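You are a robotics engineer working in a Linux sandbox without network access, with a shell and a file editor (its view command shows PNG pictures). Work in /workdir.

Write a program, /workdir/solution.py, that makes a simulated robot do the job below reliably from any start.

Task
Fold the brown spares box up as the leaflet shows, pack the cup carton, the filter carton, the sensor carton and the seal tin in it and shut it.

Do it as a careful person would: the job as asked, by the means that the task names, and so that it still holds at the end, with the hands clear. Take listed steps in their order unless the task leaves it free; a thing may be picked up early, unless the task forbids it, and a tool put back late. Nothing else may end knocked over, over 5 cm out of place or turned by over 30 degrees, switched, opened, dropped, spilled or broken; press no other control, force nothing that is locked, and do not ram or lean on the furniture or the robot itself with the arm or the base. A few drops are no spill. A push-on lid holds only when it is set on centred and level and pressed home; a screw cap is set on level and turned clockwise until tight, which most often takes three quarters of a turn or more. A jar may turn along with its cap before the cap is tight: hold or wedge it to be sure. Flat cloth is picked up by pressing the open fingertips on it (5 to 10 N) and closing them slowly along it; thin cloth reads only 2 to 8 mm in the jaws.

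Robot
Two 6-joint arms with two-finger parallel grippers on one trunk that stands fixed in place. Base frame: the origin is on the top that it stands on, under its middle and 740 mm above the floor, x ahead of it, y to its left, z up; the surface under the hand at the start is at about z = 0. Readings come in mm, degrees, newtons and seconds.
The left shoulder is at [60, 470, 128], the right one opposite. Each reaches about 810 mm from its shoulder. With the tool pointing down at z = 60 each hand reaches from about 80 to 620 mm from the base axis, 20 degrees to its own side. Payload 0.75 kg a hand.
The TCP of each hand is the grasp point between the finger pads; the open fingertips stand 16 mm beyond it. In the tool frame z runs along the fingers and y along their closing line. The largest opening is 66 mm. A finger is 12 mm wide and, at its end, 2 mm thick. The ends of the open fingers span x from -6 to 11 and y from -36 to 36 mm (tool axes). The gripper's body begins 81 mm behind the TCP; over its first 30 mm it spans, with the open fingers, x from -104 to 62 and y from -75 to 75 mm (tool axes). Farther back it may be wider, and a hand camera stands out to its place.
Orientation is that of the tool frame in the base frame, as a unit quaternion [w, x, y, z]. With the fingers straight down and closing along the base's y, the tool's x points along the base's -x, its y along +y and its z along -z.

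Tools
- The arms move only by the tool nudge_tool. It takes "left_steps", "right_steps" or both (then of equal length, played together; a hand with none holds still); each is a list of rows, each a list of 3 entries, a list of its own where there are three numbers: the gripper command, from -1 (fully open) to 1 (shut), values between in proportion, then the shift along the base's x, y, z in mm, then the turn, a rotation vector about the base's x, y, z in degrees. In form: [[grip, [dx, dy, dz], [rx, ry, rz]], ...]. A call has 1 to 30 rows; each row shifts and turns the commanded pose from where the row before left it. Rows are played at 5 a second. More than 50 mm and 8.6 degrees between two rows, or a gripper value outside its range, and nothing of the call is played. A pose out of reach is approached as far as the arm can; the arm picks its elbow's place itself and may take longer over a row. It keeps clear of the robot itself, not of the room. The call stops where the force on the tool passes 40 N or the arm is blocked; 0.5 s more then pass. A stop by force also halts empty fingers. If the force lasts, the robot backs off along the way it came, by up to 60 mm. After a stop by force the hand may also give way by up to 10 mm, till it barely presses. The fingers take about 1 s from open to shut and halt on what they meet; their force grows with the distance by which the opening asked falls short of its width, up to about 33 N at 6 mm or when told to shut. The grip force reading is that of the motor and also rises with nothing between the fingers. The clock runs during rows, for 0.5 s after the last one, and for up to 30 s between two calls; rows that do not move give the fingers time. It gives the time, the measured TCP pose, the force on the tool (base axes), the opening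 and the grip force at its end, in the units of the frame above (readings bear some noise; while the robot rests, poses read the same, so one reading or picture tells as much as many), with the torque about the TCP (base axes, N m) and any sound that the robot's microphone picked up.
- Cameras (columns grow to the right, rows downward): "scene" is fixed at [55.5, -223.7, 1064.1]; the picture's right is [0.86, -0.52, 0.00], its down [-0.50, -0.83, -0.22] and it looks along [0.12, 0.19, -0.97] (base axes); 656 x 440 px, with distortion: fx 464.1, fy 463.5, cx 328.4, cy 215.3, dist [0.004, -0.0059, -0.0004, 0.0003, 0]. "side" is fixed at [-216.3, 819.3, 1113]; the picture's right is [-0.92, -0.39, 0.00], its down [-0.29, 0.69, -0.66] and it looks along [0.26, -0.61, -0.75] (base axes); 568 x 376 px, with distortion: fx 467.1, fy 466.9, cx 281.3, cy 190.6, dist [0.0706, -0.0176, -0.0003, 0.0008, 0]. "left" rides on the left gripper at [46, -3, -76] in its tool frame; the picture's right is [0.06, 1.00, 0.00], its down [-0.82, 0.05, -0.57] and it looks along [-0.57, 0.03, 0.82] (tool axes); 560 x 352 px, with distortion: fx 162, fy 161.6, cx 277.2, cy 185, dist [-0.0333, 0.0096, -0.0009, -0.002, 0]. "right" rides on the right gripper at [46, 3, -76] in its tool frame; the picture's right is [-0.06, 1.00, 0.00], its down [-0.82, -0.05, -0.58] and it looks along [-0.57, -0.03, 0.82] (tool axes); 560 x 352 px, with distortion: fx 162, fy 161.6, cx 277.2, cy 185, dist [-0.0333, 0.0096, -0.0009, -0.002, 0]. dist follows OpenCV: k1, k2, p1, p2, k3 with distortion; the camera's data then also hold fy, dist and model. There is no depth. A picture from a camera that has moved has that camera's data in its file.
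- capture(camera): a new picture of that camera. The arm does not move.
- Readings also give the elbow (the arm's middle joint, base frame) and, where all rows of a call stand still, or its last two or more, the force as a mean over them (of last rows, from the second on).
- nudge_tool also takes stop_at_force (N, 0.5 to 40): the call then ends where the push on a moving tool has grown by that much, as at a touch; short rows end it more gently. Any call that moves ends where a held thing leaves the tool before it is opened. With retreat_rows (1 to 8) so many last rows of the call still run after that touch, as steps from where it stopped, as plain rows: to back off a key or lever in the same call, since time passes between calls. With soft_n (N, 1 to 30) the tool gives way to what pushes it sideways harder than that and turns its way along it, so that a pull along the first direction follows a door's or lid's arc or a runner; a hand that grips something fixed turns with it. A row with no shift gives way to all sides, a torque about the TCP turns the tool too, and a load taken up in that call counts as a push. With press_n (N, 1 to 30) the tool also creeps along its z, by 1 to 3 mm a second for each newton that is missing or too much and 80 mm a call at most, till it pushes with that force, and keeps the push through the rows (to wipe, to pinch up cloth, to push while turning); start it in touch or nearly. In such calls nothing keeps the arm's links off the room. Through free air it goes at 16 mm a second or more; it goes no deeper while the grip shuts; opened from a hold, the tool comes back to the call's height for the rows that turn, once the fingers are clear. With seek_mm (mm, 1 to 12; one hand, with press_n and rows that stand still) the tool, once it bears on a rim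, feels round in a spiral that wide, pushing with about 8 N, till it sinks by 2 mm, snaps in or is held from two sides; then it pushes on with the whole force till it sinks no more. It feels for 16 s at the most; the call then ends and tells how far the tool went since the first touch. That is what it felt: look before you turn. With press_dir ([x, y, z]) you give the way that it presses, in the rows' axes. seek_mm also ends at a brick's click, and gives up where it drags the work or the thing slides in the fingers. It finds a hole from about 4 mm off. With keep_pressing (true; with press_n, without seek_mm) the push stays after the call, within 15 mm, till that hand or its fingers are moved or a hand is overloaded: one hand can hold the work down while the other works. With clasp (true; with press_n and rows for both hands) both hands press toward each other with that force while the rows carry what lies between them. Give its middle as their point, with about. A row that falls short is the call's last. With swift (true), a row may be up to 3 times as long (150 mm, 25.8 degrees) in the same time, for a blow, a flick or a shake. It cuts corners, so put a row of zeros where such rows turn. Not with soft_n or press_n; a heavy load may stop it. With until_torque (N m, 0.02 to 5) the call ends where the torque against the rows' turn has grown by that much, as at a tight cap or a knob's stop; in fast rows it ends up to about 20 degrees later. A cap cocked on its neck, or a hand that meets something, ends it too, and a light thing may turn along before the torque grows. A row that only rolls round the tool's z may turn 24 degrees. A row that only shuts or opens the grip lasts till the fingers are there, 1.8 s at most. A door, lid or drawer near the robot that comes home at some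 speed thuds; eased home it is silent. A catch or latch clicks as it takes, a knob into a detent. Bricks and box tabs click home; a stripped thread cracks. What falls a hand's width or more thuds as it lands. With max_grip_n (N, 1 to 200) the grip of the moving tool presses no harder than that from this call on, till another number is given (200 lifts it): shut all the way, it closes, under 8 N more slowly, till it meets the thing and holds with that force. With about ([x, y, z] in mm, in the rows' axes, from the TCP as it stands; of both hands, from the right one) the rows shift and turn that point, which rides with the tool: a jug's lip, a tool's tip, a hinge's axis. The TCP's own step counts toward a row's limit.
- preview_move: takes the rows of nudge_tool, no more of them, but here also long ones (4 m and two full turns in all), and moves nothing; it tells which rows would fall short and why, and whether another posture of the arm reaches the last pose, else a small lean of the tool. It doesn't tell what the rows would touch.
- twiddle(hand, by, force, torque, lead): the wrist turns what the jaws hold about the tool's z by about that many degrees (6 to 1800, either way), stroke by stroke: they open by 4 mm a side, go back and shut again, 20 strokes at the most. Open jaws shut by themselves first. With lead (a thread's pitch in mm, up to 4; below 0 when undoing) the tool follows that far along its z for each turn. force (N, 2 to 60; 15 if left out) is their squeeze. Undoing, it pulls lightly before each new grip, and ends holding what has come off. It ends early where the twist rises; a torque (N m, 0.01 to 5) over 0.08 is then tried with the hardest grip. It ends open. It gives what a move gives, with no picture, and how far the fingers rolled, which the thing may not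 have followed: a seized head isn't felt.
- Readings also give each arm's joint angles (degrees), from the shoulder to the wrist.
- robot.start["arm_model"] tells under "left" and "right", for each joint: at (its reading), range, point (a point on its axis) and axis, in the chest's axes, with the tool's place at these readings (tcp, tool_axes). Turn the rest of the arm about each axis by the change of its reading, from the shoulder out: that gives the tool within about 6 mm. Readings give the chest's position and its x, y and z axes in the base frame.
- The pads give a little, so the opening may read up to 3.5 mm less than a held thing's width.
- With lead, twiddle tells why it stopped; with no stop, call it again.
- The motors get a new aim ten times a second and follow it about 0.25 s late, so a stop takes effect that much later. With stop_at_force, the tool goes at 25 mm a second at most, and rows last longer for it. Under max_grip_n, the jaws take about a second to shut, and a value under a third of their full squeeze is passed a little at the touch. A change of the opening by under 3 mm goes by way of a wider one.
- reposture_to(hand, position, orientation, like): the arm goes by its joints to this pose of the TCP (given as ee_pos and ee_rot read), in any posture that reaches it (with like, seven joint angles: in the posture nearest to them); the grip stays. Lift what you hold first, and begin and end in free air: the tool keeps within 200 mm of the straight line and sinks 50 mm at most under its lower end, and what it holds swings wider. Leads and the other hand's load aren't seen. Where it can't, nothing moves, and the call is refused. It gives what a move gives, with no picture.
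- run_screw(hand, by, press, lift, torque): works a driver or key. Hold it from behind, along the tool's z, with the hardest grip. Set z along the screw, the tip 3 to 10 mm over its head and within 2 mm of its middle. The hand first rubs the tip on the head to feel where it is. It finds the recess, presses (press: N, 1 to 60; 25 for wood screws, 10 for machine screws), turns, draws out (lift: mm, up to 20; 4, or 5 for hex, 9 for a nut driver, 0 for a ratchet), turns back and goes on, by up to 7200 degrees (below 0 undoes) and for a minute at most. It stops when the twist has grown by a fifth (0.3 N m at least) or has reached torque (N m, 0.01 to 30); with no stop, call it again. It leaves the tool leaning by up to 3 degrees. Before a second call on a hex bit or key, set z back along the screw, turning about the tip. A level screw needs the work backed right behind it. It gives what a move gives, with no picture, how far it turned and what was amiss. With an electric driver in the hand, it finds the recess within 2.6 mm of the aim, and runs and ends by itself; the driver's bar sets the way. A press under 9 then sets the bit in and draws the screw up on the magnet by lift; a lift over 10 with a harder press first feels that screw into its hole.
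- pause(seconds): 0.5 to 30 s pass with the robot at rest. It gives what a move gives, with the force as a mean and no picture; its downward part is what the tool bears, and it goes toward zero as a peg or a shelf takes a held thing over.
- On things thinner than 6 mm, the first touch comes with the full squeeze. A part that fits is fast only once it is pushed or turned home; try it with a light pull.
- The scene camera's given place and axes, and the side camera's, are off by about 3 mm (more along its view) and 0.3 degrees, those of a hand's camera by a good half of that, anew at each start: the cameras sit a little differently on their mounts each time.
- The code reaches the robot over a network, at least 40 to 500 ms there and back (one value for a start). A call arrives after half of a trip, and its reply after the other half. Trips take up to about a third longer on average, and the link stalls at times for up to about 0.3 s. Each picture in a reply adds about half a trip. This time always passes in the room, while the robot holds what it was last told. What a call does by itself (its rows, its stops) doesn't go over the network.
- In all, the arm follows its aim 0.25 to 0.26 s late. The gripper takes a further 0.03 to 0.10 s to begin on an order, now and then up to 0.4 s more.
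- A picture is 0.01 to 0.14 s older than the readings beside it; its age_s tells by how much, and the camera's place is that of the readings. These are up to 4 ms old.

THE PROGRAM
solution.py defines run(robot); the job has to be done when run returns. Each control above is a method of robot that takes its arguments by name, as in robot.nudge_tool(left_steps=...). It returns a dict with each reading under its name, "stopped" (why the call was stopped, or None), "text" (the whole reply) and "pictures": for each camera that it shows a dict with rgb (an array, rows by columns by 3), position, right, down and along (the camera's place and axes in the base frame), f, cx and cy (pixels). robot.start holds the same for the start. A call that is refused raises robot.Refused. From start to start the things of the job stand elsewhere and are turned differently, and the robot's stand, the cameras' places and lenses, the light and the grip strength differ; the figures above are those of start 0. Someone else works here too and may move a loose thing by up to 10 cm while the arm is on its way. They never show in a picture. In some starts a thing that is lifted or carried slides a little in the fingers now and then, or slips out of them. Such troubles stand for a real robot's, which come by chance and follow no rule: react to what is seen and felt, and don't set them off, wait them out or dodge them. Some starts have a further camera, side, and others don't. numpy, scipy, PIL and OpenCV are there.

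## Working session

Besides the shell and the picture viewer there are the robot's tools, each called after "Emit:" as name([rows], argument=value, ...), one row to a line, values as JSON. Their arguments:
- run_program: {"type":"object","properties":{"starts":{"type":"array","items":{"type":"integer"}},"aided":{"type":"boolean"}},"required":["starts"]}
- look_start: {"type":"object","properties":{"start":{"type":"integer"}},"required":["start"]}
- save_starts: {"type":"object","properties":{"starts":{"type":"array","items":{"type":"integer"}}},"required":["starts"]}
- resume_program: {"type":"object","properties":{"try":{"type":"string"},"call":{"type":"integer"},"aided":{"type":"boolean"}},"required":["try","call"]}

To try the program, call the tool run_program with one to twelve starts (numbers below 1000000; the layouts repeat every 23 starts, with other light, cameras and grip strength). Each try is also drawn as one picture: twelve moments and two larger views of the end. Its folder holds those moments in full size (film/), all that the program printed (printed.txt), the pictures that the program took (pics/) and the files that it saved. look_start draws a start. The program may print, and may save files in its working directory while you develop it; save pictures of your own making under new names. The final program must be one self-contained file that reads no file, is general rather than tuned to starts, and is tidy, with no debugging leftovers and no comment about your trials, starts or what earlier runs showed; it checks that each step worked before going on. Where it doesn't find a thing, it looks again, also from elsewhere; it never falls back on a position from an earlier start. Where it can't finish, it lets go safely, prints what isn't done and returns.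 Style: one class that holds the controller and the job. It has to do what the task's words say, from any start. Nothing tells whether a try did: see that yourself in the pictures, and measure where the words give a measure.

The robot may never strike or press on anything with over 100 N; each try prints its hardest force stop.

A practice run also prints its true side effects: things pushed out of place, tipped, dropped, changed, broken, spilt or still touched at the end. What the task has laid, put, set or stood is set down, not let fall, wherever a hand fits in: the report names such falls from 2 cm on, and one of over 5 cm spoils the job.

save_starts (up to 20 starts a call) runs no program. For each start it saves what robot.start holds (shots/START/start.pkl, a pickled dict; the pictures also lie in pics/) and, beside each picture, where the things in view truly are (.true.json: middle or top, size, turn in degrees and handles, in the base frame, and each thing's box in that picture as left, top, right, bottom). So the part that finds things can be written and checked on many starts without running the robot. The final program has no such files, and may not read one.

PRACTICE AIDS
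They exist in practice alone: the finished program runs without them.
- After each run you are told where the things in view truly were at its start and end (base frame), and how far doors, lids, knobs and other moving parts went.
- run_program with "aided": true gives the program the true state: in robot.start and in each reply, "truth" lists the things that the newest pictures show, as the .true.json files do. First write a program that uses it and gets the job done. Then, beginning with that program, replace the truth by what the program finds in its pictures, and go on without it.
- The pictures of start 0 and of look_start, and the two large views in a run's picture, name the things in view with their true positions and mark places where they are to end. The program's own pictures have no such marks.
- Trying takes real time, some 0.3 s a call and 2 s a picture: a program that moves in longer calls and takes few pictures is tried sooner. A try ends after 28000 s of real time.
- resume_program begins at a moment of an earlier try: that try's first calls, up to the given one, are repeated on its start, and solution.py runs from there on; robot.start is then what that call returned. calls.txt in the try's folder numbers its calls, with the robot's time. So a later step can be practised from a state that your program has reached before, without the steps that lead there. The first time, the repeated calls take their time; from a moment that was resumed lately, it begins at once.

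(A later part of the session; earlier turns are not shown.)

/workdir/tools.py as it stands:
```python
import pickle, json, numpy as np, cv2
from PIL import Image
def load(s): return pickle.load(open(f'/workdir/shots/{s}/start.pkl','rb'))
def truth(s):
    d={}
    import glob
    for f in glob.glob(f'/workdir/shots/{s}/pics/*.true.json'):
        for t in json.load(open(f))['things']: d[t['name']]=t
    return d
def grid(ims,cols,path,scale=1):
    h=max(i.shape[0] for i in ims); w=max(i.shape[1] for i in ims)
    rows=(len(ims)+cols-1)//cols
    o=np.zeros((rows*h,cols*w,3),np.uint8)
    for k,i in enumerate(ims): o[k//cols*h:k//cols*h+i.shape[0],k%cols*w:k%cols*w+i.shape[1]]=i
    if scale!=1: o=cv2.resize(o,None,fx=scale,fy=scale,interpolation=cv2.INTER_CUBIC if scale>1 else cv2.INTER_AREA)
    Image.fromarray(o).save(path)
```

View /workdir/tmp/a.png

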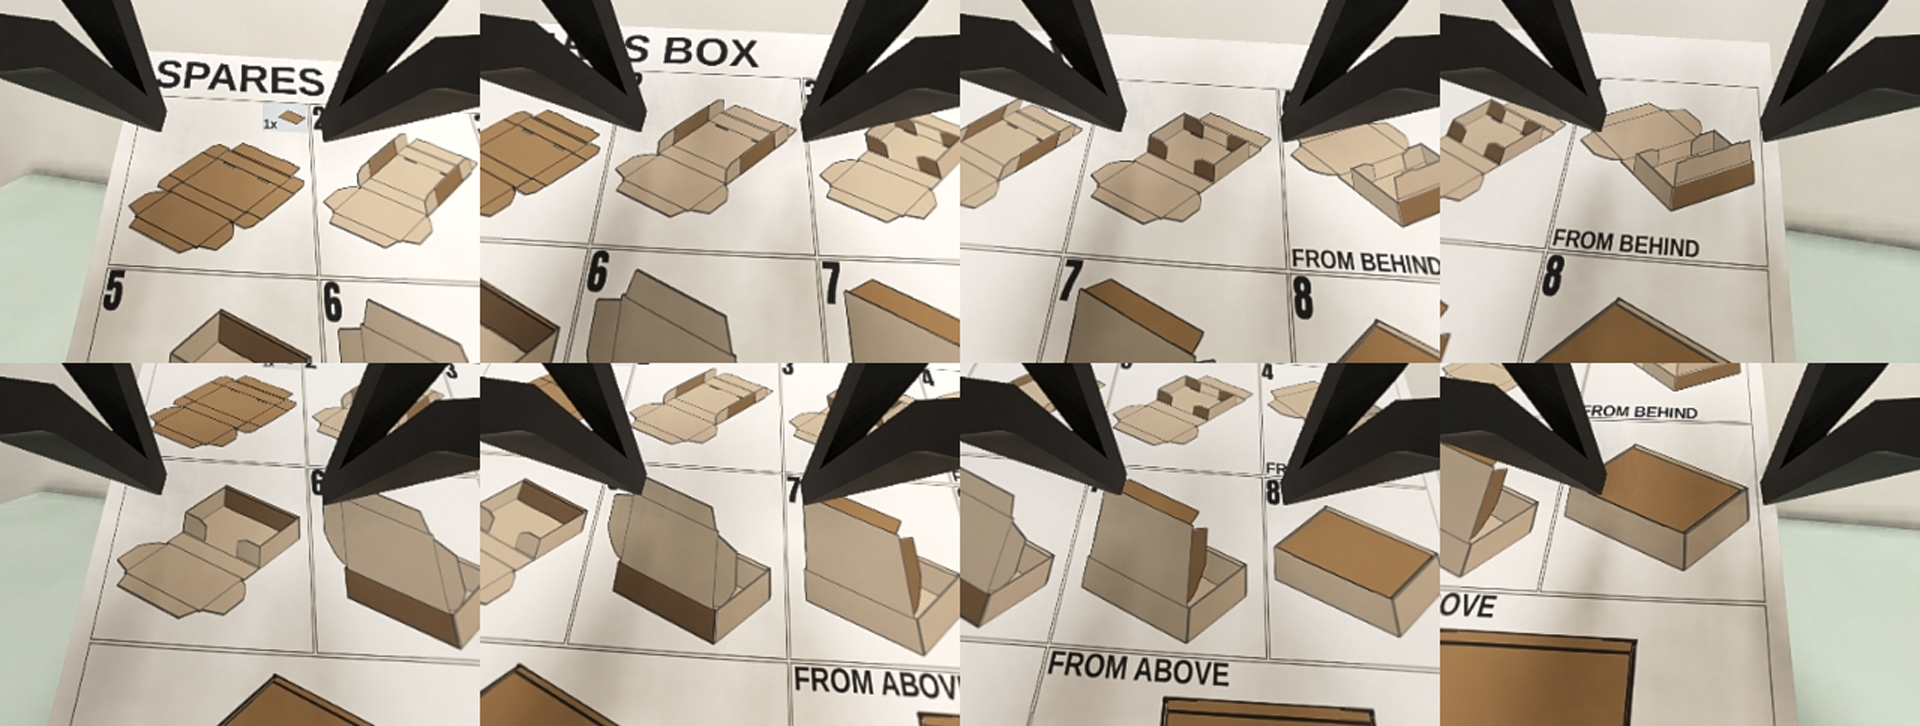

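View /workdir/tmp/b.png

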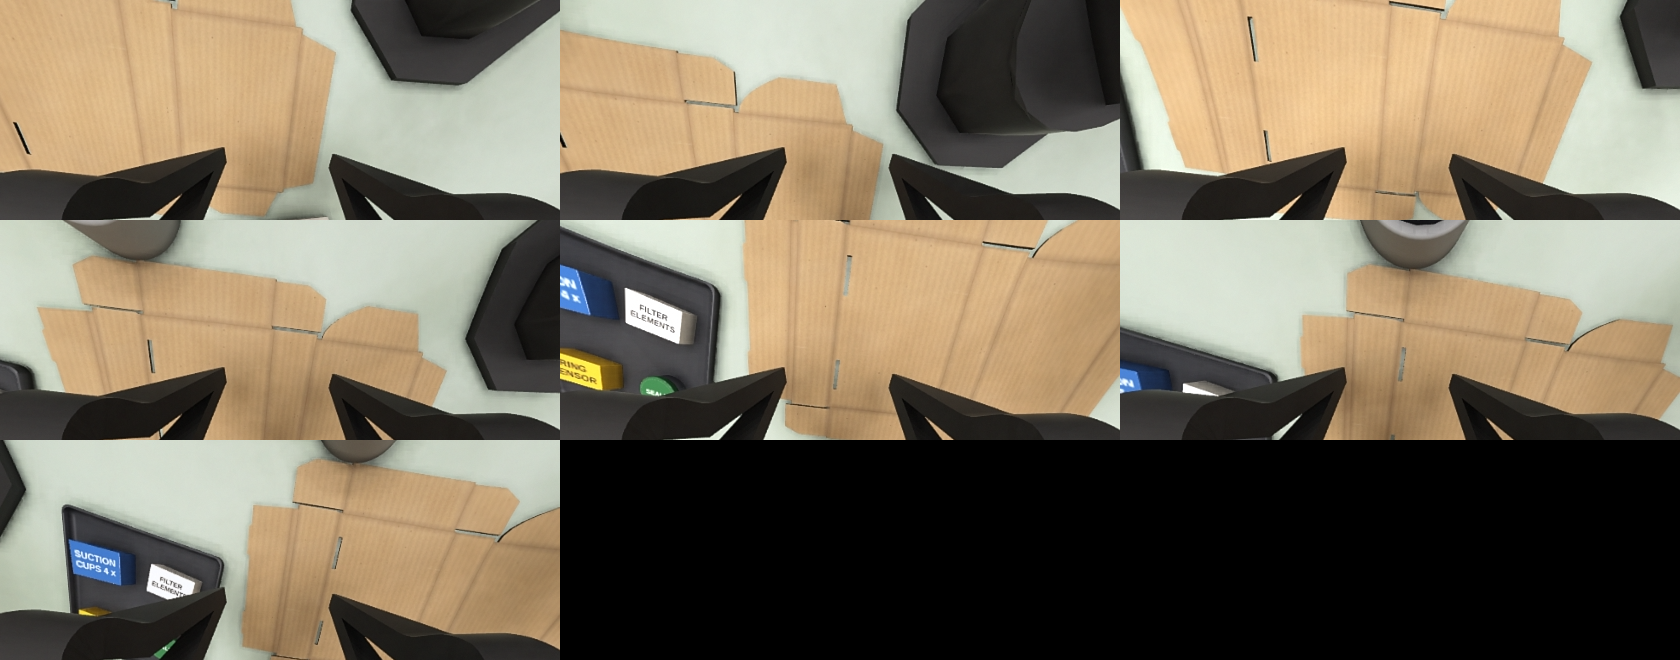

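```bash
cd /workdir; pip list 2>/dev/null | head -40; which gcc g++ cc; cat > tmp/rect.py <<'EOF'
import sys; sys.path.insert(0,'/workdir')
from tools import *
def proj(c,P):
    d=P-np.array(c['position']); x=d@np.array(c['right']); y=d@np.array(c['down']); z=d@np.array(c['along'])
    x=x/z;y=y/z;k=c['dist'];r2=x*x+y*y;s=1+k[0]*r2+k[1]*r2*r2
    return np.stack([c['f']*(x*s+2*k[2]*x*y+k[3]*(r2+2*x*x))+c['cx'],c['fy']*(y*s+k[2]*(r2+2*y*y)+2*k[3]*x*y)+c['cy']],-1)
S=3
u,v=np.meshgrid(np.arange(-165*S,165*S)/S,np.arange(-195*S,310*S)/S,indexing='ij')
acc=[];ref=None
for s in [8,9,10,12,13,14,16,17,21,1,3,6,11,2]:
    st=load(s);t=truth(s);b=t['brown spares box'];a=np.radians(b['yaw'])
    P=np.stack([b['centre'][0]+u*np.cos(a)-v*np.sin(a),b['centre'][1]+u*np.sin(a)+v*np.cos(a),0*u+3],-1)
    c=st['pictures']['scene'];p=proj(c,P).astype(np.float32)
    im=cv2.remap(c['rgb'],p[...,0],p[...,1],cv2.INTER_CUBIC).astype(np.float32)
    g=np.log(im[...,0]+5)-np.log(im[...,1]+5); g=g.astype(np.float32)
    im=im/np.median(im[400:600,500:700],axis=(0,1))*np.array([190,145,95])
    if ref is None: ref=g; W=np.eye(2,3,dtype=np.float32)
    else:
        W=np.eye(2,3,dtype=np.float32)
        _,W=cv2.findTransformECC(cv2.GaussianBlur(ref,(0,0),4),cv2.GaussianBlur(g,(0,0),4),W,cv2.MOTION_AFFINE,(3,60,1e-5))
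    print(s,np.round(W,3).ravel())
    acc.append(cv2.warpAffine(im.astype(np.float32),W,(g.shape[1],g.shape[0]),flags=cv2.INTER_LINEAR+cv2.WARP_INVERSE_MAP,borderMode=cv2.BORDER_REPLICATE))
m=np.median(acc,0).clip(0,255).astype(np.uint8)
for k in range(-180,310,20):
    x=(k+195)*S; cv2.line(m,(x,0),(x,8),(255,0,0)); cv2.putText(m,str(k),(x-12,22),0,0.4,(200,0,0))
for k in range(-160,165,20):
    y=(k+165)*S; cv2.line(m,(0,y),(8,y),(255,0,0)); cv2.putText(m,str(k),(10,y+4),0,0.4,(200,0,0))
Image.fromarray(m).save('tmp/a.png')
EOF
python3 tmp/rect.py
```

```text
8 [1. 0. 0. 0. 1. 0.]
9 [ 1.0020e+00  3.0000e-03 -2.2042e+01 -7.0000e-03  1.0020e+00 -1.3030e+00]
10 [ 9.9900e-01 -1.0000e-03 -4.5249e+01 -5.0000e-03  9.9600e-01 -1.9723e+01]
12 [ 1.0050e+00  6.0000e-03 -1.6082e+01 -7.0000e-03  1.0030e+00 -1.1887e+01]
13 [ 9.9900e-01  5.0000e-03 -2.8203e+01 -9.0000e-03  9.9300e-01 -1.1643e+01]
14 [ 1.0020e+00 -3.0000e-03 -3.3706e+01 -2.0000e-03  9.9800e-01  7.2910e+00]
16 [ 1.0020e+00 -4.0000e-03 -4.2172e+01  2.0000e-03  1.0020e+00 -8.9390e+00]
17 [ 9.9800e-01 -8.0000e-03 -4.1852e+01  4.0000e-03  9.9600e-01 -1.0442e+01]
21 [ 1.0010e+00  1.0000e-03 -3.0749e+01 -2.0000e-03  1.0000e+00  1.1110e+00]
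1 [ 9.9800e-01 -0.0000e+00 -3.4184e+01 -6.0000e-03  9.9200e-01  3.1200e-01]
3 [ 9.950e-01 -7.000e-03 -3.431e+01  3.000e-03  1.001e+00 -2.110e+00]
6 [ 9.9500e-01 -2.0000e-03 -1.7063e+01 -5.0000e-03  9.9200e-01 -7.1720e+00]
11 [ 9.9600e-01  1.6000e-02 -1.8894e+01 -7.0000e-03  9.9500e-01 -3.1232e+01]
2 [ 1.0130e+00  0.0000e+00 -4.1589e+01 -1.9000e-02  1.0090e+00  3.9040e+00]which: no gcc in (/usr/local/sbin:/usr/local/bin:/usr/sbin:/usr/bin:/sbin:/bin)
which: no g++ in (/usr/local/sbin:/usr/local/bin:/usr/sbin:/usr/bin:/sbin:/bin)
which: no cc in (/usr/local/sbin:/usr/local/bin:/usr/sbin:/usr/bin:/sbin:/bin)
```

View /workdir/tmp/a.png

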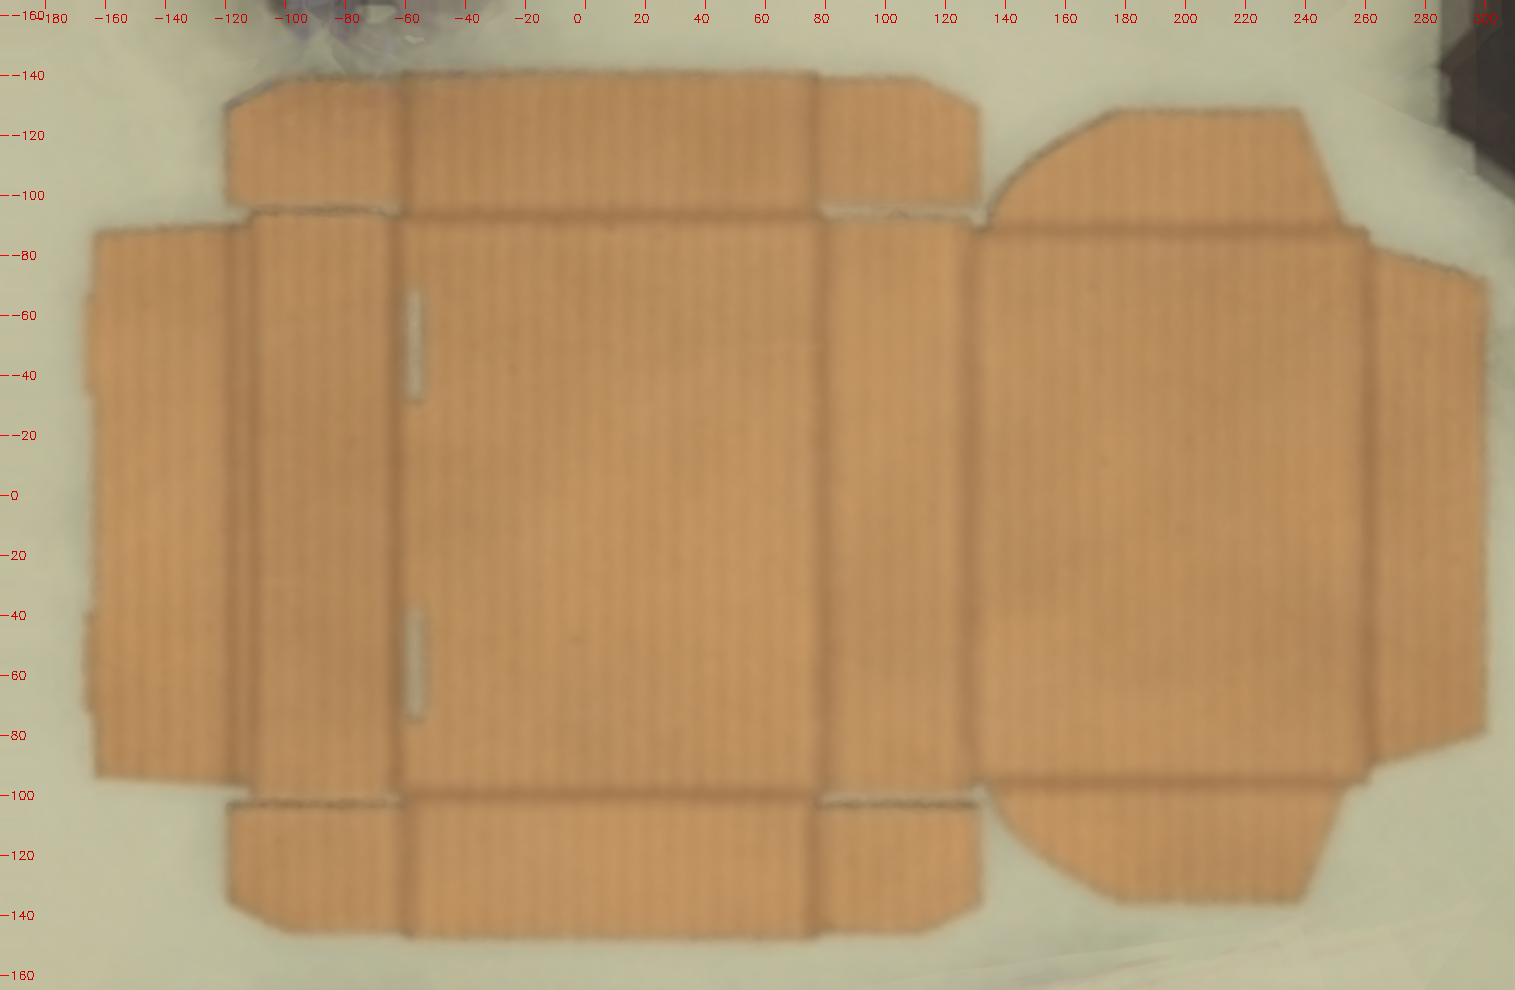

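```bash
cd /workdir; python3 -c "import scipy,cv2,numpy;print(scipy.__version__,cv2.__version__,numpy.__version__)"; cat > kin.py <<'EOF'
import numpy as np
from scipy.spatial.transform import Rotation as Rot
def q2R(q): return Rot.from_quat([q[1],q[2],q[3],q[0]]).as_matrix()
def rx(a): c,s=np.cos(a),np.sin(a); return np.array([[1,0,0],[0,c,-s],[0,s,c]])
def ry(a): c,s=np.cos(a),np.sin(a); return np.array([[c,0,s],[0,1,0],[-s,0,c]])
def rz(a): c,s=np.cos(a),np.sin(a); return np.array([[c,-s,0],[s,c,0],[0,0,1]])
SG={'left':-1,'right':1}
TOOL=np.array([[0,0,1.],[0,1,0],[-1,0,0]])
def fk(h,q,full=False,L=200.):
    s=SG[h]; o=np.array([60,-470.*s,128])
    R=rz(s*q[0]); ax=[np.array([0,0,s*1.]),R[:,1]]; pts=[o,o]
    R=R@ry(q[1]); e=o+R@np.array([60,0,300.]); ax.append(R[:,1]); pts.append(e)
    R=R@ry(q[2]-np.pi/2); w=e+R[:,0]*300; ax.append(s*R[:,0]); pts.append(w)
    R=R@rx(s*q[3]); ax.append(R[:,1]); pts.append(w)
    R=R@ry(q[4]); ax.append(s*R[:,0]); pts.append(w)
    R=R@rx(s*q[5]); p=w+R[:,0]*L
    R=R@TOOL
    if full:
        ax=np.array(ax); pts=np.array(pts)
        return p,R,np.vstack([np.cross(ax,p-pts).T,ax.T]),e,w
    return p,R
def joints(r,h): return np.radians(np.delete(r[h+'_joint angles'],2))
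EOF
python3 -c "
from tools import *; from kin import *
np.set_printoptions(precision=2,suppress=True,linewidth=150)
for s in range(0,23,2):
    st=load(s)
    for h in ['left','right']:
        p,R=fk(h,joints(st,h)); R0=q2R(st[h+'_ee_rot'])
        c=st['pictures'][h]
        Rc=np.array([c['right'],c['down'],c['along']]).T
        print(s,h,p-st[h+'_ee_pos'],Rot.from_matrix(R@R0.T).as_rotvec(degrees=True),R0.T@(c['position']-st[h+'_ee_pos']),Rot.from_matrix(R0.T@Rc).as_rotvec(degrees=True),c['f'],c['cx'],c['cy'],c['rgb'].shape)
"
```

```text
1.16.1 4.12.0 2.3.5
0 left [ 0.27 -0.24 -1.08] [0.01 0.05 0.01] [ 46.85  -3.32 -76.27] [-28.12 -26.43  83.54] 162.0 277.2 185.0 (352, 560, 3)
0 right [0.14 0.01 0.02] [ 0.04 -0.09  0.07] [ 45.26   2.79 -76.24] [-27.04 -28.46  90.14] 162.0 277.2 185.0 (352, 560, 3)
2 left [ 0.34 -0.36 -0.25] [ 0.01  0.15 -0.01] [ 45.85  -2.54 -76.13] [-28.01 -26.27  83.61] 162.0 277.2 185.0 (352, 560, 3)
2 right [ 0.56  0.24 -0.36] [0.02 0.03 0.08] [ 46.95   3.83 -76.34] [-26.83 -28.46  90.24] 162.0 277.2 185.0 (352, 560, 3)
4 left [-0.02 -0.38 -0.64] [-0.01  0.09  0.02] [ 46.45  -3.37 -76.09] [-28.14 -26.37  83.64] 162.0 277.2 185.0 (352, 560, 3)
4 right [ 0.03 -0.02 -0.14] [ 0.01  0.17 -0.05] [ 45.05   3.22 -76.35] [-26.85 -28.37  90.31] 162.0 277.2 185.0 (352, 560, 3)
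6 left [-0.02  0.06 -0.69] [-0.01  0.24  0.01] [ 46.71  -2.64 -76.23] [-28.03 -26.41  83.6 ] 162.0 277.2 185.0 (352, 560, 3)
6 right [ 0.24  0.59 -0.29] [0.03 0.04 0.05] [ 47.5    2.44 -76.13] [-26.88 -28.56  90.2 ] 162.0 277.2 185.0 (352, 560, 3)
8 left [ 0.01 -0.35 -0.  ] [-0.02  0.13 -0.09] [ 46.37  -3.65 -76.45] [-28.05 -26.44  83.74] 162.0 277.2 185.0 (352, 560, 3)
8 right [ 0.05  0.44 -0.12] [0.01 0.11 0.11] [ 44.85   3.08 -76.35] [-26.81 -28.46  90.34] 162.0 277.2 185.0 (352, 560, 3)
10 left [ 0.17 -0.68 -0.58] [-0.06  0.04 -0.1 ] [ 46.71  -2.83 -76.28] [-27.93 -26.46  83.68] 162.0 277.2 185.0 (352, 560, 3)
10 right [ 0.39  0.21 -0.28] [0.09 0.02 0.07] [ 45.76   1.88 -76.25] [-26.87 -28.55  90.26] 162.0 277.2 185.0 (352, 560, 3)
12 left [ 0.6   0.16 -0.32] [-0.01  0.03 -0.01] [ 46.06  -2.45 -76.15] [-28.13 -26.53  83.59] 162.0 277.2 185.0 (352, 560, 3)
12 right [ 0.34 -0.17  0.01] [ 0.08 -0.03  0.03] [ 47.46   2.75 -76.32] [-27.01 -28.63  90.21] 162.0 277.2 185.0 (352, 560, 3)
14 left [ 0.43 -0.07 -0.51] [-0.02  0.13 -0.11] [ 46.56  -2.65 -76.04] [-28.01 -26.41  83.68] 162.0 277.2 185.0 (352, 560, 3)
14 right [ 0.09  0.   -0.07] [-0.05 -0.05  0.02] [ 46.91   1.89 -76.23] [-26.85 -28.59  90.23] 162.0 277.2 185.0 (352, 560, 3)
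16 left [ 0.16 -0.24 -0.48] [-0.02  0.13 -0.08] [ 46.96  -2.93 -76.54] [-28.09 -26.43  83.63] 162.0 277.2 185.0 (352, 560, 3)
16 right [ 0.08 -0.08  0.04] [0.07 0.05 0.01] [ 45.41   1.94 -76.14] [-26.86 -28.46  90.23] 162.0 277.2 185.0 (352, 560, 3)
18 left [ 0.14 -0.55 -0.27] [-0.11  0.06 -0.08] [ 46.45  -2.27 -76.57] [-28.05 -26.49  83.58] 162.0 277.2 185.0 (352, 560, 3)
18 right [0.42 0.04 0.02] [ 0.07 -0.09  0.11] [ 47.42   2.5  -76.23] [-26.99 -28.57  90.13] 162.0 277.2 185.0 (352, 560, 3)
20 left [ 0.18 -0.24 -0.54] [ 0.01 -0.07  0.01] [ 46.9   -2.43 -76.07] [-28.12 -26.46  83.57] 162.0 277.2 185.0 (352, 560, 3)
20 right [ 0.43 -0.1  -0.74] [-0.06  0.13  0.1 ] [ 46.36   1.5  -76.24] [-26.81 -28.52  90.14] 162.0 277.2 185.0 (352, 560, 3)
22 left [ 0.02 -0.21 -0.56] [ 0.01 -0.06  0.01] [ 47.    -2.72 -76.17] [-28.11 -26.41  83.51] 162.0 277.2 185.0 (352, 560, 3)
22 right [ 0.03  0.42 -0.24] [-0.01  0.14 -0.01] [ 46.25   1.83 -76.34] [-26.77 -28.38  90.2 ] 162.0 277.2 185.0 (352, 560, 3)
```

```bash
cd /workdir; cat >> kin.py <<'EOF'
LIM=np.radians([[-175,175],[-104,70],[2,178],[-175,175],[-105,126],[-175,175]])
def wrap(a): return (a+np.pi)%(2*np.pi)-np.pi
def ik(h,p,R,near=None):
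    s=SG[h]; w=p-200*R[:,2]-np.array([60,-470.*s,128])
    a=np.arctan2(w[1],w[0]); r=np.hypot(w[0],w[1]); d=np.hypot(r,w[2]); l1=np.hypot(60,300); l2=300.; off=np.arctan2(60,300)
    c=(d*d-l1*l1-l2*l2)/(2*l1*l2)
    if abs(c)>1: return None
    b=np.arccos(c); q2=np.arctan2(r,w[2])-np.arctan2(l2*np.sin(b),l1+l2*np.cos(b))-off; q3=b+off
    M=(rz(a)@ry(q2+q3-np.pi/2)).T@R@TOOL.T
    out=[]
    for sg in (1,-1):
        q5=sg*np.arccos(np.clip(M[0,0],-1,1)); q4=np.arctan2(sg*M[1,0],-sg*M[2,0]); q6=np.arctan2(sg*M[0,1],sg*M[0,2])
        out.append(np.array([s*a,q2,q3,s*q4,q5,s*q6]))
    if near is None: near=np.array([0,0,0,0,1.,0])
    return min(out,key=lambda q:np.abs(wrap(q-near))[3:].sum())
def orient(az,tilt,roll):
    return rz(np.radians(az))@ry(-np.radians(tilt))@np.diag([-1.,1,-1])@rz(np.radians(roll))
EOF
cat > dev.py <<'EOF'
import pickle, numpy as np, time
from kin import *
class Rec:
    def __init__(s,robot): s.robot=robot; s.start=robot.start; s.Refused=robot.Refused; s.f=open('log.pkl','wb'); pickle.dump(('start',{},robot.start,None),s.f); s.note=None
    def __getattr__(s,n):
        def f(**k):
            r=getattr(s.robot,n)(**k); pickle.dump((n,k,r,s.note),s.f); s.f.flush(); return r
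        return f
def readlog(d):
    out=[]
    with open(d+'/log.pkl','rb') as f:
        while True:
            try: out.append(pickle.load(f))
            except EOFError: return out
EOF
cat > solution.py <<'EOF'
import sys; sys.path.insert(0,'/workdir')
from dev import *
def run(robot):
    t0=time.time()
    robot=Rec(robot); r=robot.start
    cmd={h:(np.array(r[h+'_ee_pos']),q2R(r[h+'_ee_rot'])) for h in SG}
    def go(h,p,R,g=-1):
        p=np.array(p,float)
        p0,R0=cmd[h]; d=p-p0; rv=Rot.from_matrix(R@R0.T).as_rotvec(degrees=True)
        n=int(max(np.linalg.norm(d)/25,np.linalg.norm(rv)/7))+1
        cmd[h]=(p,R); robot.note=dict(cmd)
        for k in range(0,n,28):
            r=robot.nudge_tool(**{h+'_steps':[[g,(d/n).tolist(),(rv/n).tolist()]]*min(28,n-k)+[[g,[0,0,0],[0,0,0]]]*2})
        print('goal',np.round(p,1),r[h+'_ee_pos'],r['stopped'],[l for l in r['text'].split('\n') if 'reach' in l])
    rng=np.random.default_rng(0)
    for h in ['left','right']:
        k=0; q=joints(r,h)
        while k<20:
            if h=='left': p=np.array([rng.uniform(150,280),rng.uniform(50,280),rng.uniform(70,180)]); R=orient(-70+rng.uniform(-40,40),rng.uniform(-15,35),rng.uniform(-90,90))
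            else: p=np.array([rng.uniform(150,280),rng.uniform(-80,150),rng.uniform(70,180)]); R=orient(70+rng.uniform(-40,40),rng.uniform(0,50),rng.uniform(-90,90))
            qq=ik(h,p,R,q)
            if qq is None or qq[2]<np.radians(35) or qq[4]<0.4 or np.any(qq<LIM[:,0]+.1) or np.any(qq>LIM[:,1]-.1): continue
            cam=p+R@[46,0,-76]; d=R@[-.3,0,.95]; hit=cam-d*cam[2]/d[2]
            if abs(hit[0]-216)>90 or not -40<hit[1]<300: continue
            if k==0: go(h,[200,-SG[h]*250,250],orient(SG[h]*70,10,0))
            go(h,p,R); robot.capture(camera=h); k+=1; q=qq
            if k%7==0: robot.capture(camera='scene')
        go(h,[200,-SG[h]*250,250],orient(SG[h]*70,10,0))
        go(h,[350,-SG[h]*450,250],orient(0,10,0))
    robot.capture(camera='scene');robot.capture(camera='side')
    print('real',time.time()-t0)
EOF
python3 -c "
from tools import *; from kin import *
st=load(3)
for h in SG:
    q=joints(st,h)+[.1,.1,.1,.5,-.3,.7]; print(q-ik(h,*fk(h,q),q))
"
```

```text
[ 1.38777878e-17 -1.38777878e-17  0.00000000e+00  0.00000000e+00
  0.00000000e+00  1.11022302e-16]
[ 1.38777878e-16 -2.63677968e-16  4.44089210e-16 -5.55111512e-17
 -2.22044605e-16  0.00000000e+00]
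```

Emit:
run_program(starts=[10,33,56], aided=true)

```text
start 10: the program ran to its end; ended at 162 s after 92 calls; force stops 0; side effects: none; picture: runs/005_start10/film.png
truly, at the start (base frame, mm): brown spares box middle [216.0, 93.0, 2.0], turned 1.0 degrees; cup carton middle [227.0, -287.0, 15.0], turned 140.0 degrees; brown spares box inside top [215.0, 95.0, 3.0], turned 1.0 degrees; filter carton middle [164.0, -227.0, 14.0], turned 131.0 degrees; sensor carton middle [286.0, -226.0, 14.0], turned 133.0 degrees; seal tin middle [224.0, -164.0, 14.0], turned 136.0 degrees; leaflet middle [492.0, 107.0, 133.0], turned -85.0 degrees; brown spares box right front ear middle [338.0, -2.0, 2.0], turned to -0.0 degrees (shut 90.0, open 0.0); brown spares box right side middle [336.0, 96.0, 2.0], turned to 0.0 degrees (shut 90.0, open 0.0); brown spares box front wall middle [218.0, -3.0, 2.0], turned to -0.0 degrees (shut 90.0, open 0.0); brown spares box wall top middle [218.0, -30.0, 2.0], turned to -0.0 degrees (shut 90.0, open 0.0); brown spares box inner wall middle [219.0, -57.0, 2.0], turned to 0.0 degrees (shut 90.0, open 0.0); brown spares box right back ear middle [334.0, 191.0, 2.0], turned to 0.0 degrees (shut 90.0, open 0.0); brown spares box back wall middle [213.0, 189.0, 2.0], turned to -0.0 degrees (shut 90.0, open 0.0); brown spares box left front ear middle [97.0, -7.0, 2.0], turned to -0.0 degrees (shut 90.0, open 0.0); brown spares box right lid wing middle [322.0, 285.0, 2.0], turned to 0.0 degrees (shut 90.0, open 0.0)
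truly, at the end (base frame, mm): brown spares box middle [216.0, 93.0, 2.0], turned 1.0 degrees; cup carton middle [227.0, -287.0, 15.0], turned 140.0 degrees; brown spares box inside top [215.0, 95.0, 3.0], turned 1.0 degrees; filter carton middle [164.0, -227.0, 14.0], turned 131.0 degrees; sensor carton middle [286.0, -226.0, 14.0], turned 133.0 degrees; seal tin middle [224.0, -164.0, 14.0], turned 136.0 degrees; brown spares box right lid wing middle [322.0, 285.0, 2.0], turned to 0.0 degrees (shut 90.0, open 0.0); brown spares box right back ear middle [334.0, 191.0, 2.0], turned to 0.0 degrees (shut 90.0, open 0.0); brown spares box lid flap middle [210.0, 365.0, 2.0], turned to 0.0 degrees (shut 90.0, open 0.0); leaflet middle [492.0, 107.0, 133.0], turned -85.0 degrees; brown spares box lid middle [212.0, 279.0, 2.0], turned to 0.0 degrees (shut 90.0, open 0.0); spares tray middle [226.0, -226.0, 6.0], turned 136.0 degrees; brown spares box back wall middle [213.0, 189.0, 2.0], turned to -0.0 degrees (shut 90.0, open 0.0); brown spares box right side middle [336.0, 96.0, 2.0], turned to 0.0 degrees (shut 90.0, open 0.0); brown spares box left lid wing middle [101.0, 280.0, 2.0], turned to 0.0 degrees (shut 90.0, open 0.0); brown spares box left back ear middle [93.0, 186.0, 2.0], turned to 0.0 degrees (shut 90.0, open 0.0)
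truly, parts that move: brown spares box right front ear turns from 90 (shut) to 0 (open) degrees: -0 at the start, -0 to -0 on the way, -0 at the end; brown spares box right side turns from 90 (shut) to 0 (open) degrees: 0 at the start, 0 to 0 on the way, 0 at the end; brown spares box front wall turns from 90 (shut) to 0 (open) degrees: -0 at the start, -0 to -0 on the way, -0 at the end; brown spares box wall top turns from 90 (shut) to 0 (open) degrees: -0 at the start, -0 to -0 on the way, -0 at the end; brown spares box inner wall turns from 90 (shut) to 0 (open) degrees: 0 at the start, 0 to 0 on the way, 0 at the end; brown spares box right back ear turns from 90 (shut) to 0 (open) degrees: 0 at the start, 0 to 0 on the way, 0 at the end; brown spares box back wall turns from 90 (shut) to 0 (open) degrees: -0 at the start, -0 to -0 on the way, -0 at the end; brown spares box left front ear turns from 90 (shut) to 0 (open) degrees: -0 at the start, -0 to -0 on the way, -0 at the end
t the shoulder); short by 3.0 mm and 6.0 degrees)']
goal [239.5 139.5  84.9] [277.2, 147.6, 115.2] None []
goal [213.2 254.6 172.7] [255.0, 259.6, 202.1] None []
goal [227.3 127.7 113.1] [265.8, 136.5, 144.6] None []
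goal [160.9 241.5 156.6] [200.1, 246.9, 186.5] None []
goal [193.7  84.6 119.5] [234.2, 93.9, 148.6] None []
goal [202.6  95.7  80. ] [244.5, 102.4, 107.8] None []
goal [175.9 266.7 110.2] [227.5, 183.8, 120.8] None ['left hand out of reach, approached as far as the arm can: row 7 (row 7: joint 6 at its end (1 is at the shoulder); short by 10.0 mm and 5.0 degrees)']
goal [207.2 269.6 125. ] [256.7, 189.4, 140.0] None []
goal [273.4 155.8 153.4] [324.0, 74.7, 167.4] None []
goal [203.9 218.9 148.2] [257.6, 135.5, 152.9] None []
goal [169.3 273.7 167.9] [223.1, 192.2, 179.7] None []
goal [254.2 262.4  99.3] [307.5, 182.0, 117.5] None []
goal [155.3 218.4 137.6] [210.3, 139.5, 146.7] None []
goal [248.5 167.9 172.2] [298.6, 89.6, 184.2] None []
goal [194.8 149.  176.3] [247.8, 71.1, 189.7] None []
goal [265.5 101.9  83.7] [315.1, 24.9, 95.3] None []
goal [255.3 178.9 101.7] [307.1, 99.0, 103.5] None []
goal [200. 250. 250.] [254.2, 169.2, 252.4] None []
goal [350. 450. 250.] [398.9, 369.9, 265.0] None []
goal [ 200. -250.  250.] [200.9, -249.5, 249.8] None []
goal [274.7   5.  130.8] [269.5, 1.9, 127.2] None []
goal [202.8 129.3  74.7] [202.0, 125.4, 69.8] None []
goal [151.3   4.   78.6] [150.0, 1.2, 65.3] None []
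goal [264.6  37.5 107.9] [261.0, 35.5, 106.5] None []
goal [261.9 -23.2  85.5] [258.2, -22.8, 71.7] None []
goal [173.    9.3  76.9] [172.0, 6.0, 77.5] None []
goal [263.6  28.6 170.4] [260.5, 30.0, 153.6] None []
goal [159.6 -63.8 165.6] [160.6, -60.5, 157.3] None []
goal [237.6  -6.9 148.2] [232.7, -8.0, 146.1] None []
goal [162.1  53.1  91.7] [161.0, 50.2, 89.2] None []
goal [235.2 130.1  77.2] [232.3, 129.1, 72.6] None []
goal [197.1  16.  129.6] [196.6, 19.5, 114.0] None []
goal [246.8 115.9  85.3] [247.1, 116.3, 86.4] None []
goal [259.7  17.5 177.8] [257.3, 20.3, 155.2] None []
goal [268.8  29.5 165. ] [268.6, 29.1, 162.5] None []
goal [224.2 -58.4 113.1] [224.9, -58.8, 100.1] None []
goal [205.1  54.8  83.5] [201.8, 51.7, 81.6] None []
goal [266.6  54.2  74.4] [262.9, 52.8, 72.1] None []
goal [174.8 118.5 132.1] [176.5, 118.6, 106.9] None []
goal [240.5  -4.6  89.3] [239.2, -2.0, 75.0] None []
goal [ 200. -250.  250.] [201.0, -245.8, 247.7] None []
goal [ 350. -450.  250.] [346.5, -447.5, 252.3] None []
real 190.25614047050476

start 33: the program ran to its end; ended at 142 s after 92 calls; force stops 0; side effects: none; picture: runs/005_start33/film.png
truly, at the start (base frame, mm): brown spares box middle [216.0, 93.0, 2.0], turned 1.0 degrees; cup carton middle [227.0, -287.0, 15.0], turned 140.0 degrees; brown spares box inside top [216.0, 95.0, 3.0], turned 1.0 degrees; filter carton middle [164.0, -227.0, 14.0], turned 131.0 degrees; sensor carton middle [286.0, -226.0, 14.0], turned 133.0 degrees; seal tin middle [224.0, -165.0, 14.0], turned 136.0 degrees; brown spares box right front ear middle [338.0, -2.0, 2.0], turned to -0.0 degrees (shut 90.0, open 0.0); brown spares box front wall middle [218.0, -3.0, 2.0], turned to -0.0 degrees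 (shut 90.0, open 0.0); brown spares box wall top middle [218.0, -30.0, 2.0], turned to -0.0 degrees (shut 90.0, open 0.0); brown spares box inner wall middle [219.0, -57.0, 2.0], turned to 0.0 degrees (shut 90.0, open 0.0); brown spares box right side middle [336.0, 96.0, 2.0], turned to 0.0 degrees (shut 90.0, open 0.0); leaflet middle [492.0, 107.0, 133.0], turned -85.0 degrees; brown spares box left front ear middle [97.0, -7.0, 2.0], turned to -0.0 degrees (shut 90.0, open 0.0); brown spares box right back ear middle [334.0, 191.0, 2.0], turned to 0.0 degrees (shut 90.0, open 0.0); brown spares box back wall middle [214.0, 189.0, 2.0], turned to -0.0 degrees (shut 90.0, open 0.0); brown spares box left side middle [95.0, 91.0, 2.0], turned to 0.0 degrees (shut 90.0, open 0.0)
truly, at the end (base frame, mm): brown spares box middle [216.0, 93.0, 2.0], turned 1.0 degrees; cup carton middle [227.0, -287.0, 15.0], turned 140.0 degrees; brown spares box inside top [216.0, 95.0, 3.0], turned 1.0 degrees; filter carton middle [164.0, -227.0, 14.0], turned 131.0 degrees; sensor carton middle [286.0, -226.0, 14.0], turned 133.0 degrees; seal tin middle [224.0, -165.0, 14.0], turned 136.0 degrees; brown spares box right lid wing middle [322.0, 285.0, 2.0], turned to 0.0 degrees (shut 90.0, open 0.0); brown spares box right back ear middle [334.0, 191.0, 2.0], turned to 0.0 degrees (shut 90.0, open 0.0); brown spares box lid flap middle [210.0, 365.0, 2.0], turned to 0.0 degrees (shut 90.0, open 0.0); leaflet middle [492.0, 107.0, 133.0], turned -85.0 degrees; brown spares box lid middle [212.0, 279.0, 2.0], turned to 0.0 degrees (shut 90.0, open 0.0); spares tray middle [226.0, -226.0, 6.0], turned 136.0 degrees; brown spares box back wall middle [214.0, 189.0, 2.0], turned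 to -0.0 degrees (shut 90.0, open 0.0); brown spares box right side middle [336.0, 96.0, 2.0], turned to 0.0 degrees (shut 90.0, open 0.0); brown spares box left lid wing middle [101.0, 280.0, 2.0], turned to 0.0 degrees (shut 90.0, open 0.0); brown spares box left back ear middle [93.0, 186.0, 2.0], turned to 0.0 degrees (shut 90.0, open 0.0)
truly, parts that move: brown spares box right front ear turns from 90 (shut) to 0 (open) degrees: -0 at the start, -0 to -0 on the way, -0 at the end; brown spares box front wall turns from 90 (shut) to 0 (open) degrees: -0 at the start, -0 to -0 on the way, -0 at the end; brown spares box wall top turns from 90 (shut) to 0 (open) degrees: -0 at the start, -0 to -0 on the way, -0 at the end; brown spares box inner wall turns from 90 (shut) to 0 (open) degrees: 0 at the start, 0 to 0 on the way, 0 at the end; brown spares box right side turns from 90 (shut) to 0 (open) degrees: 0 at the start, 0 to 0 on the way, 0 at the end; brown spares box left front ear turns from 90 (shut) to 0 (open) degrees: -0 at the start, -0 to -0 on the way, -0 at the end; brown spares box right back ear turns from 90 (shut) to 0 (open) degrees: 0 at the start, 0 to 0 on the way, 0 at the end; brown spares box back wall turns from 90 (shut) to 0 (open) degrees: -0 at the start, -0 to -0 on the way, -0 at the end
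the shoulder); short by 3.0 mm and 6.0 degrees)']
goal [239.5 139.5  84.9] [275.5, 148.2, 115.6] None []
goal [213.2 254.6 172.7] [252.5, 258.9, 201.8] None []
goal [227.3 127.7 113.1] [266.6, 136.7, 143.5] None []
goal [160.9 241.5 156.6] [202.1, 247.8, 187.0] None []
goal [193.7  84.6 119.5] [232.6, 94.0, 149.9] None []
goal [202.6  95.7  80. ] [242.2, 103.2, 107.3] None []
goal [175.9 266.7 110.2] [227.5, 184.3, 120.1] None ['left hand out of reach, approached as far as the arm can: row 7 (row 7: joint 6 at its end (1 is at the shoulder); short by 11.0 mm and 5.0 degrees)']
goal [207.2 269.6 125. ] [256.2, 188.8, 140.7] None []
goal [273.4 155.8 153.4] [323.6, 74.0, 167.3] None []
goal [203.9 218.9 148.2] [257.3, 135.8, 153.1] None []
goal [169.3 273.7 167.9] [221.1, 193.0, 180.1] None []
goal [254.2 262.4  99.3] [306.5, 182.0, 118.5] None []
goal [155.3 218.4 137.6] [209.4, 139.2, 145.9] None []
goal [248.5 167.9 172.2] [298.4, 88.0, 183.2] None []
goal [194.8 149.  176.3] [246.4, 70.7, 189.3] None []
goal [265.5 101.9  83.7] [314.9, 22.2, 96.0] None []
goal [255.3 178.9 101.7] [305.6, 100.4, 104.8] None []
goal [200. 250. 250.] [254.0, 168.7, 254.3] None []
goal [350. 450. 250.] [398.6, 371.0, 265.6] None []
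goal [ 200. -250.  250.] [199.3, -248.9, 250.0] None []
goal [274.7   5.  130.8] [268.2, -0.6, 127.8] None []
goal [202.8 129.3  74.7] [203.0, 125.4, 71.8] None []
goal [151.3   4.   78.6] [150.5, 0.1, 64.6] None []
goal [264.6  37.5 107.9] [261.1, 35.2, 105.8] None []
goal [261.9 -23.2  85.5] [258.6, -24.0, 71.6] None []
goal [173.    9.3  76.9] [172.3, 5.7, 77.4] None []
goal [263.6  28.6 170.4] [262.3, 29.0, 153.8] None []
goal [159.6 -63.8 165.6] [160.8, -62.9, 158.6] None []
goal [237.6  -6.9 148.2] [233.8, -10.0, 145.5] None []
goal [162.1  53.1  91.7] [161.4, 46.7, 88.6] None []
goal [235.2 130.1  77.2] [233.2, 127.9, 72.8] None []
goal [197.1  16.  129.6] [198.0, 16.0, 111.0] None []
goal [246.8 115.9  85.3] [247.2, 115.8, 86.2] None []
goal [259.7  17.5 177.8] [257.0, 19.1, 154.1] None []
goal [268.8  29.5 165. ] [268.6, 28.0, 162.9] None []
goal [224.2 -58.4 113.1] [225.9, -58.0, 99.9] None []
goal [205.1  54.8  83.5] [202.9, 50.9, 80.8] None []
goal [266.6  54.2  74.4] [263.9, 52.7, 73.6] None []
goal [174.8 118.5 132.1] [176.6, 118.5, 108.5] None []
goal [240.5  -4.6  89.3] [237.1, -3.0, 74.1] None []
goal [ 200. -250.  250.] [200.7, -245.2, 246.8] None []
goal [ 350. -450.  250.] [346.1, -448.7, 249.1] None []
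real 178.24395751953125

start 56: the program ran to its end; ended at 147 s after 92 calls; force stops 0; side effects: none; picture: runs/005_start56/film.png
truly, at the start (base frame, mm): brown spares box middle [216.0, 93.0, 2.0], turned 1.0 degrees; cup carton middle [227.0, -287.0, 15.0], turned 140.0 degrees; brown spares box inside top [216.0, 95.0, 3.0], turned 1.0 degrees; filter carton middle [164.0, -227.0, 14.0], turned 131.0 degrees; sensor carton middle [286.0, -226.0, 14.0], turned 133.0 degrees; seal tin middle [224.0, -165.0, 14.0], turned 136.0 degrees; brown spares box right front ear middle [338.0, -2.0, 2.0], turned to -0.0 degrees (shut 90.0, open 0.0); brown spares box front wall middle [218.0, -3.0, 2.0], turned to -0.0 degrees (shut 90.0, open 0.0); brown spares box wall top middle [218.0, -30.0, 2.0], turned to -0.0 degrees (shut 90.0, open 0.0); brown spares box inner wall middle [219.0, -57.0, 2.0], turned to 0.0 degrees (shut 90.0, open 0.0); brown spares box right side middle [336.0, 96.0, 2.0], turned to 0.0 degrees (shut 90.0, open 0.0); leaflet middle [492.0, 107.0, 133.0], turned -85.0 degrees; brown spares box left front ear middle [97.0, -7.0, 2.0], turned to -0.0 degrees (shut 90.0, open 0.0); brown spares box right back ear middle [334.0, 191.0, 2.0], turned to 0.0 degrees (shut 90.0, open 0.0); brown spares box back wall middle [214.0, 189.0, 2.0], turned to -0.0 degrees (shut 90.0, open 0.0); brown spares box left side middle [95.0, 91.0, 2.0], turned to 0.0 degrees (shut 90.0, open 0.0)
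truly, at the end (base frame, mm): brown spares box middle [216.0, 93.0, 2.0], turned 1.0 degrees; cup carton middle [227.0, -287.0, 15.0], turned 140.0 degrees; brown spares box inside top [216.0, 95.0, 3.0], turned 1.0 degrees; filter carton middle [164.0, -227.0, 14.0], turned 131.0 degrees; sensor carton middle [286.0, -226.0, 14.0], turned 133.0 degrees; seal tin middle [224.0, -165.0, 14.0], turned 136.0 degrees; brown spares box right lid wing middle [322.0, 285.0, 2.0], turned to 0.0 degrees (shut 90.0, open 0.0); brown spares box right back ear middle [334.0, 191.0, 2.0], turned to 0.0 degrees (shut 90.0, open 0.0); brown spares box lid flap middle [210.0, 365.0, 2.0], turned to 0.0 degrees (shut 90.0, open 0.0); leaflet middle [492.0, 107.0, 133.0], turned -85.0 degrees; brown spares box lid middle [212.0, 279.0, 2.0], turned to 0.0 degrees (shut 90.0, open 0.0); spares tray middle [226.0, -226.0, 6.0], turned 136.0 degrees; brown spares box back wall middle [214.0, 189.0, 2.0], turned to -0.0 degrees (shut 90.0, open 0.0); brown spares box right side middle [336.0, 96.0, 2.0], turned to 0.0 degrees (shut 90.0, open 0.0); brown spares box left lid wing middle [101.0, 280.0, 2.0], turned to 0.0 degrees (shut 90.0, open 0.0); brown spares box left back ear middle [93.0, 186.0, 2.0], turned to 0.0 degrees (shut 90.0, open 0.0)
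truly, parts that move: brown spares box right front ear turns from 90 (shut) to 0 (open) degrees: -0 at the start, -0 to -0 on the way, -0 at the end; brown spares box front wall turns from 90 (shut) to 0 (open) degrees: -0 at the start, -0 to -0 on the way, -0 at the end; brown spares box wall top turns from 90 (shut) to 0 (open) degrees: -0 at the start, -0 to -0 on the way, -0 at the end; brown spares box inner wall turns from 90 (shut) to 0 (open) degrees: 0 at the start, 0 to 0 on the way, 0 at the end; brown spares box right side turns from 90 (shut) to 0 (open) degrees: 0 at the start, 0 to 0 on the way, 0 at the end; brown spares box left front ear turns from 90 (shut) to 0 (open) degrees: -0 at the start, -0 to -0 on the way, -0 at the end; brown spares box right back ear turns from 90 (shut) to 0 (open) degrees: 0 at the start, 0 to 0 on the way, 0 at the end; brown spares box back wall turns from 90 (shut) to 0 (open) degrees: -0 at the start, -0 to -0 on the way, -0 at the end
t the shoulder); short by 2.0 mm and 6.0 degrees)']
goal [239.5 139.5  84.9] [275.5, 149.0, 115.2] None []
goal [213.2 254.6 172.7] [253.8, 258.9, 201.0] None []
goal [227.3 127.7 113.1] [266.2, 138.0, 144.0] None []
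goal [160.9 241.5 156.6] [199.7, 247.0, 186.6] None []
goal [193.7  84.6 119.5] [232.4, 94.6, 149.6] None []
goal [202.6  95.7  80. ] [242.5, 103.3, 107.5] None []
goal [175.9 266.7 110.2] [226.0, 184.2, 120.2] None ['left hand out of reach, approached as far as the arm can: row 7 (row 7: joint 6 at its end (1 is at the shoulder); short by 10.0 mm and 5.0 degrees)']
goal [207.2 269.6 125. ] [255.9, 189.8, 139.3] None []
goal [273.4 155.8 153.4] [323.5, 75.1, 166.1] None []
goal [203.9 218.9 148.2] [256.1, 135.8, 152.9] None []
goal [169.3 273.7 167.9] [221.6, 193.0, 178.9] None []
goal [254.2 262.4  99.3] [306.0, 183.5, 118.0] None []
goal [155.3 218.4 137.6] [208.7, 138.8, 146.0] None []
goal [248.5 167.9 172.2] [298.7, 89.9, 184.4] None []
goal [194.8 149.  176.3] [247.0, 71.8, 189.0] None []
goal [265.5 101.9  83.7] [314.1, 22.9, 95.0] None []
goal [255.3 178.9 101.7] [306.0, 99.9, 101.6] None []
goal [200. 250. 250.] [253.6, 168.9, 252.7] None []
goal [350. 450. 250.] [399.9, 371.3, 265.2] None []
goal [ 200. -250.  250.] [201.1, -250.8, 250.4] None []
goal [274.7   5.  130.8] [271.4, 0.2, 129.6] None []
goal [202.8 129.3  74.7] [203.6, 124.9, 71.3] None []
goal [151.3   4.   78.6] [150.6, 0.8, 63.9] None []
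goal [264.6  37.5 107.9] [261.1, 34.6, 105.6] None []
goal [261.9 -23.2  85.5] [259.2, -23.7, 72.0] None []
goal [173.    9.3  76.9] [173.3, 5.6, 76.2] None []
goal [263.6  28.6 170.4] [261.6, 28.6, 153.4] None []
goal [159.6 -63.8 165.6] [161.8, -62.5, 156.7] None []
goal [237.6  -6.9 148.2] [235.3, -9.9, 145.5] None []
goal [162.1  53.1  91.7] [162.6, 47.0, 87.6] None []
goal [235.2 130.1  77.2] [233.2, 128.5, 72.1] None []
goal [197.1  16.  129.6] [198.4, 16.9, 110.9] None []
goal [246.8 115.9  85.3] [248.8, 115.2, 85.6] None []
goal [259.7  17.5 177.8] [259.0, 18.8, 153.9] None []
goal [268.8  29.5 165. ] [270.1, 28.1, 162.1] None []
goal [224.2 -58.4 113.1] [226.4, -58.3, 100.9] None []
goal [205.1  54.8  83.5] [202.9, 53.0, 79.7] None []
goal [266.6  54.2  74.4] [263.2, 52.3, 71.6] None []
goal [174.8 118.5 132.1] [177.0, 118.4, 107.8] None []
goal [240.5  -4.6  89.3] [240.3, -1.8, 75.6] None []
goal [ 200. -250.  250.] [200.1, -245.8, 250.0] None []
goal [ 350. -450.  250.] [347.1, -449.2, 250.8] None []
real 181.85628843307495
```

```bash
cd /workdir; ls runs; ls -la runs/*start10
```

```text
003_start1
004_start17
005_start10
005_start33
005_start56
total 32464
drwxr-xr-x 4 agent agent     4096 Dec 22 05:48 .
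drwxr-xr-x 7 agent agent     4096 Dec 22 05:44 ..
-rw-r--r-- 1 agent agent     1820 Jan  1  1970 calls.txt
drwxr-xr-x 2 agent agent     4096 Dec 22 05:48 film
-rw-r--r-- 1 agent agent  1464861 Jan  1  1970 film.png
-rw-r--r-- 1 agent agent 31744029 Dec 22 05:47 log.pkl
drwxr-xr-x 2 agent agent     4096 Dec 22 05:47 pics
-rw-r--r-- 1 agent agent     2960 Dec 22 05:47 printed.txt
-rw-r--r-- 1 agent agent     1836 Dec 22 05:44 solution.py
```

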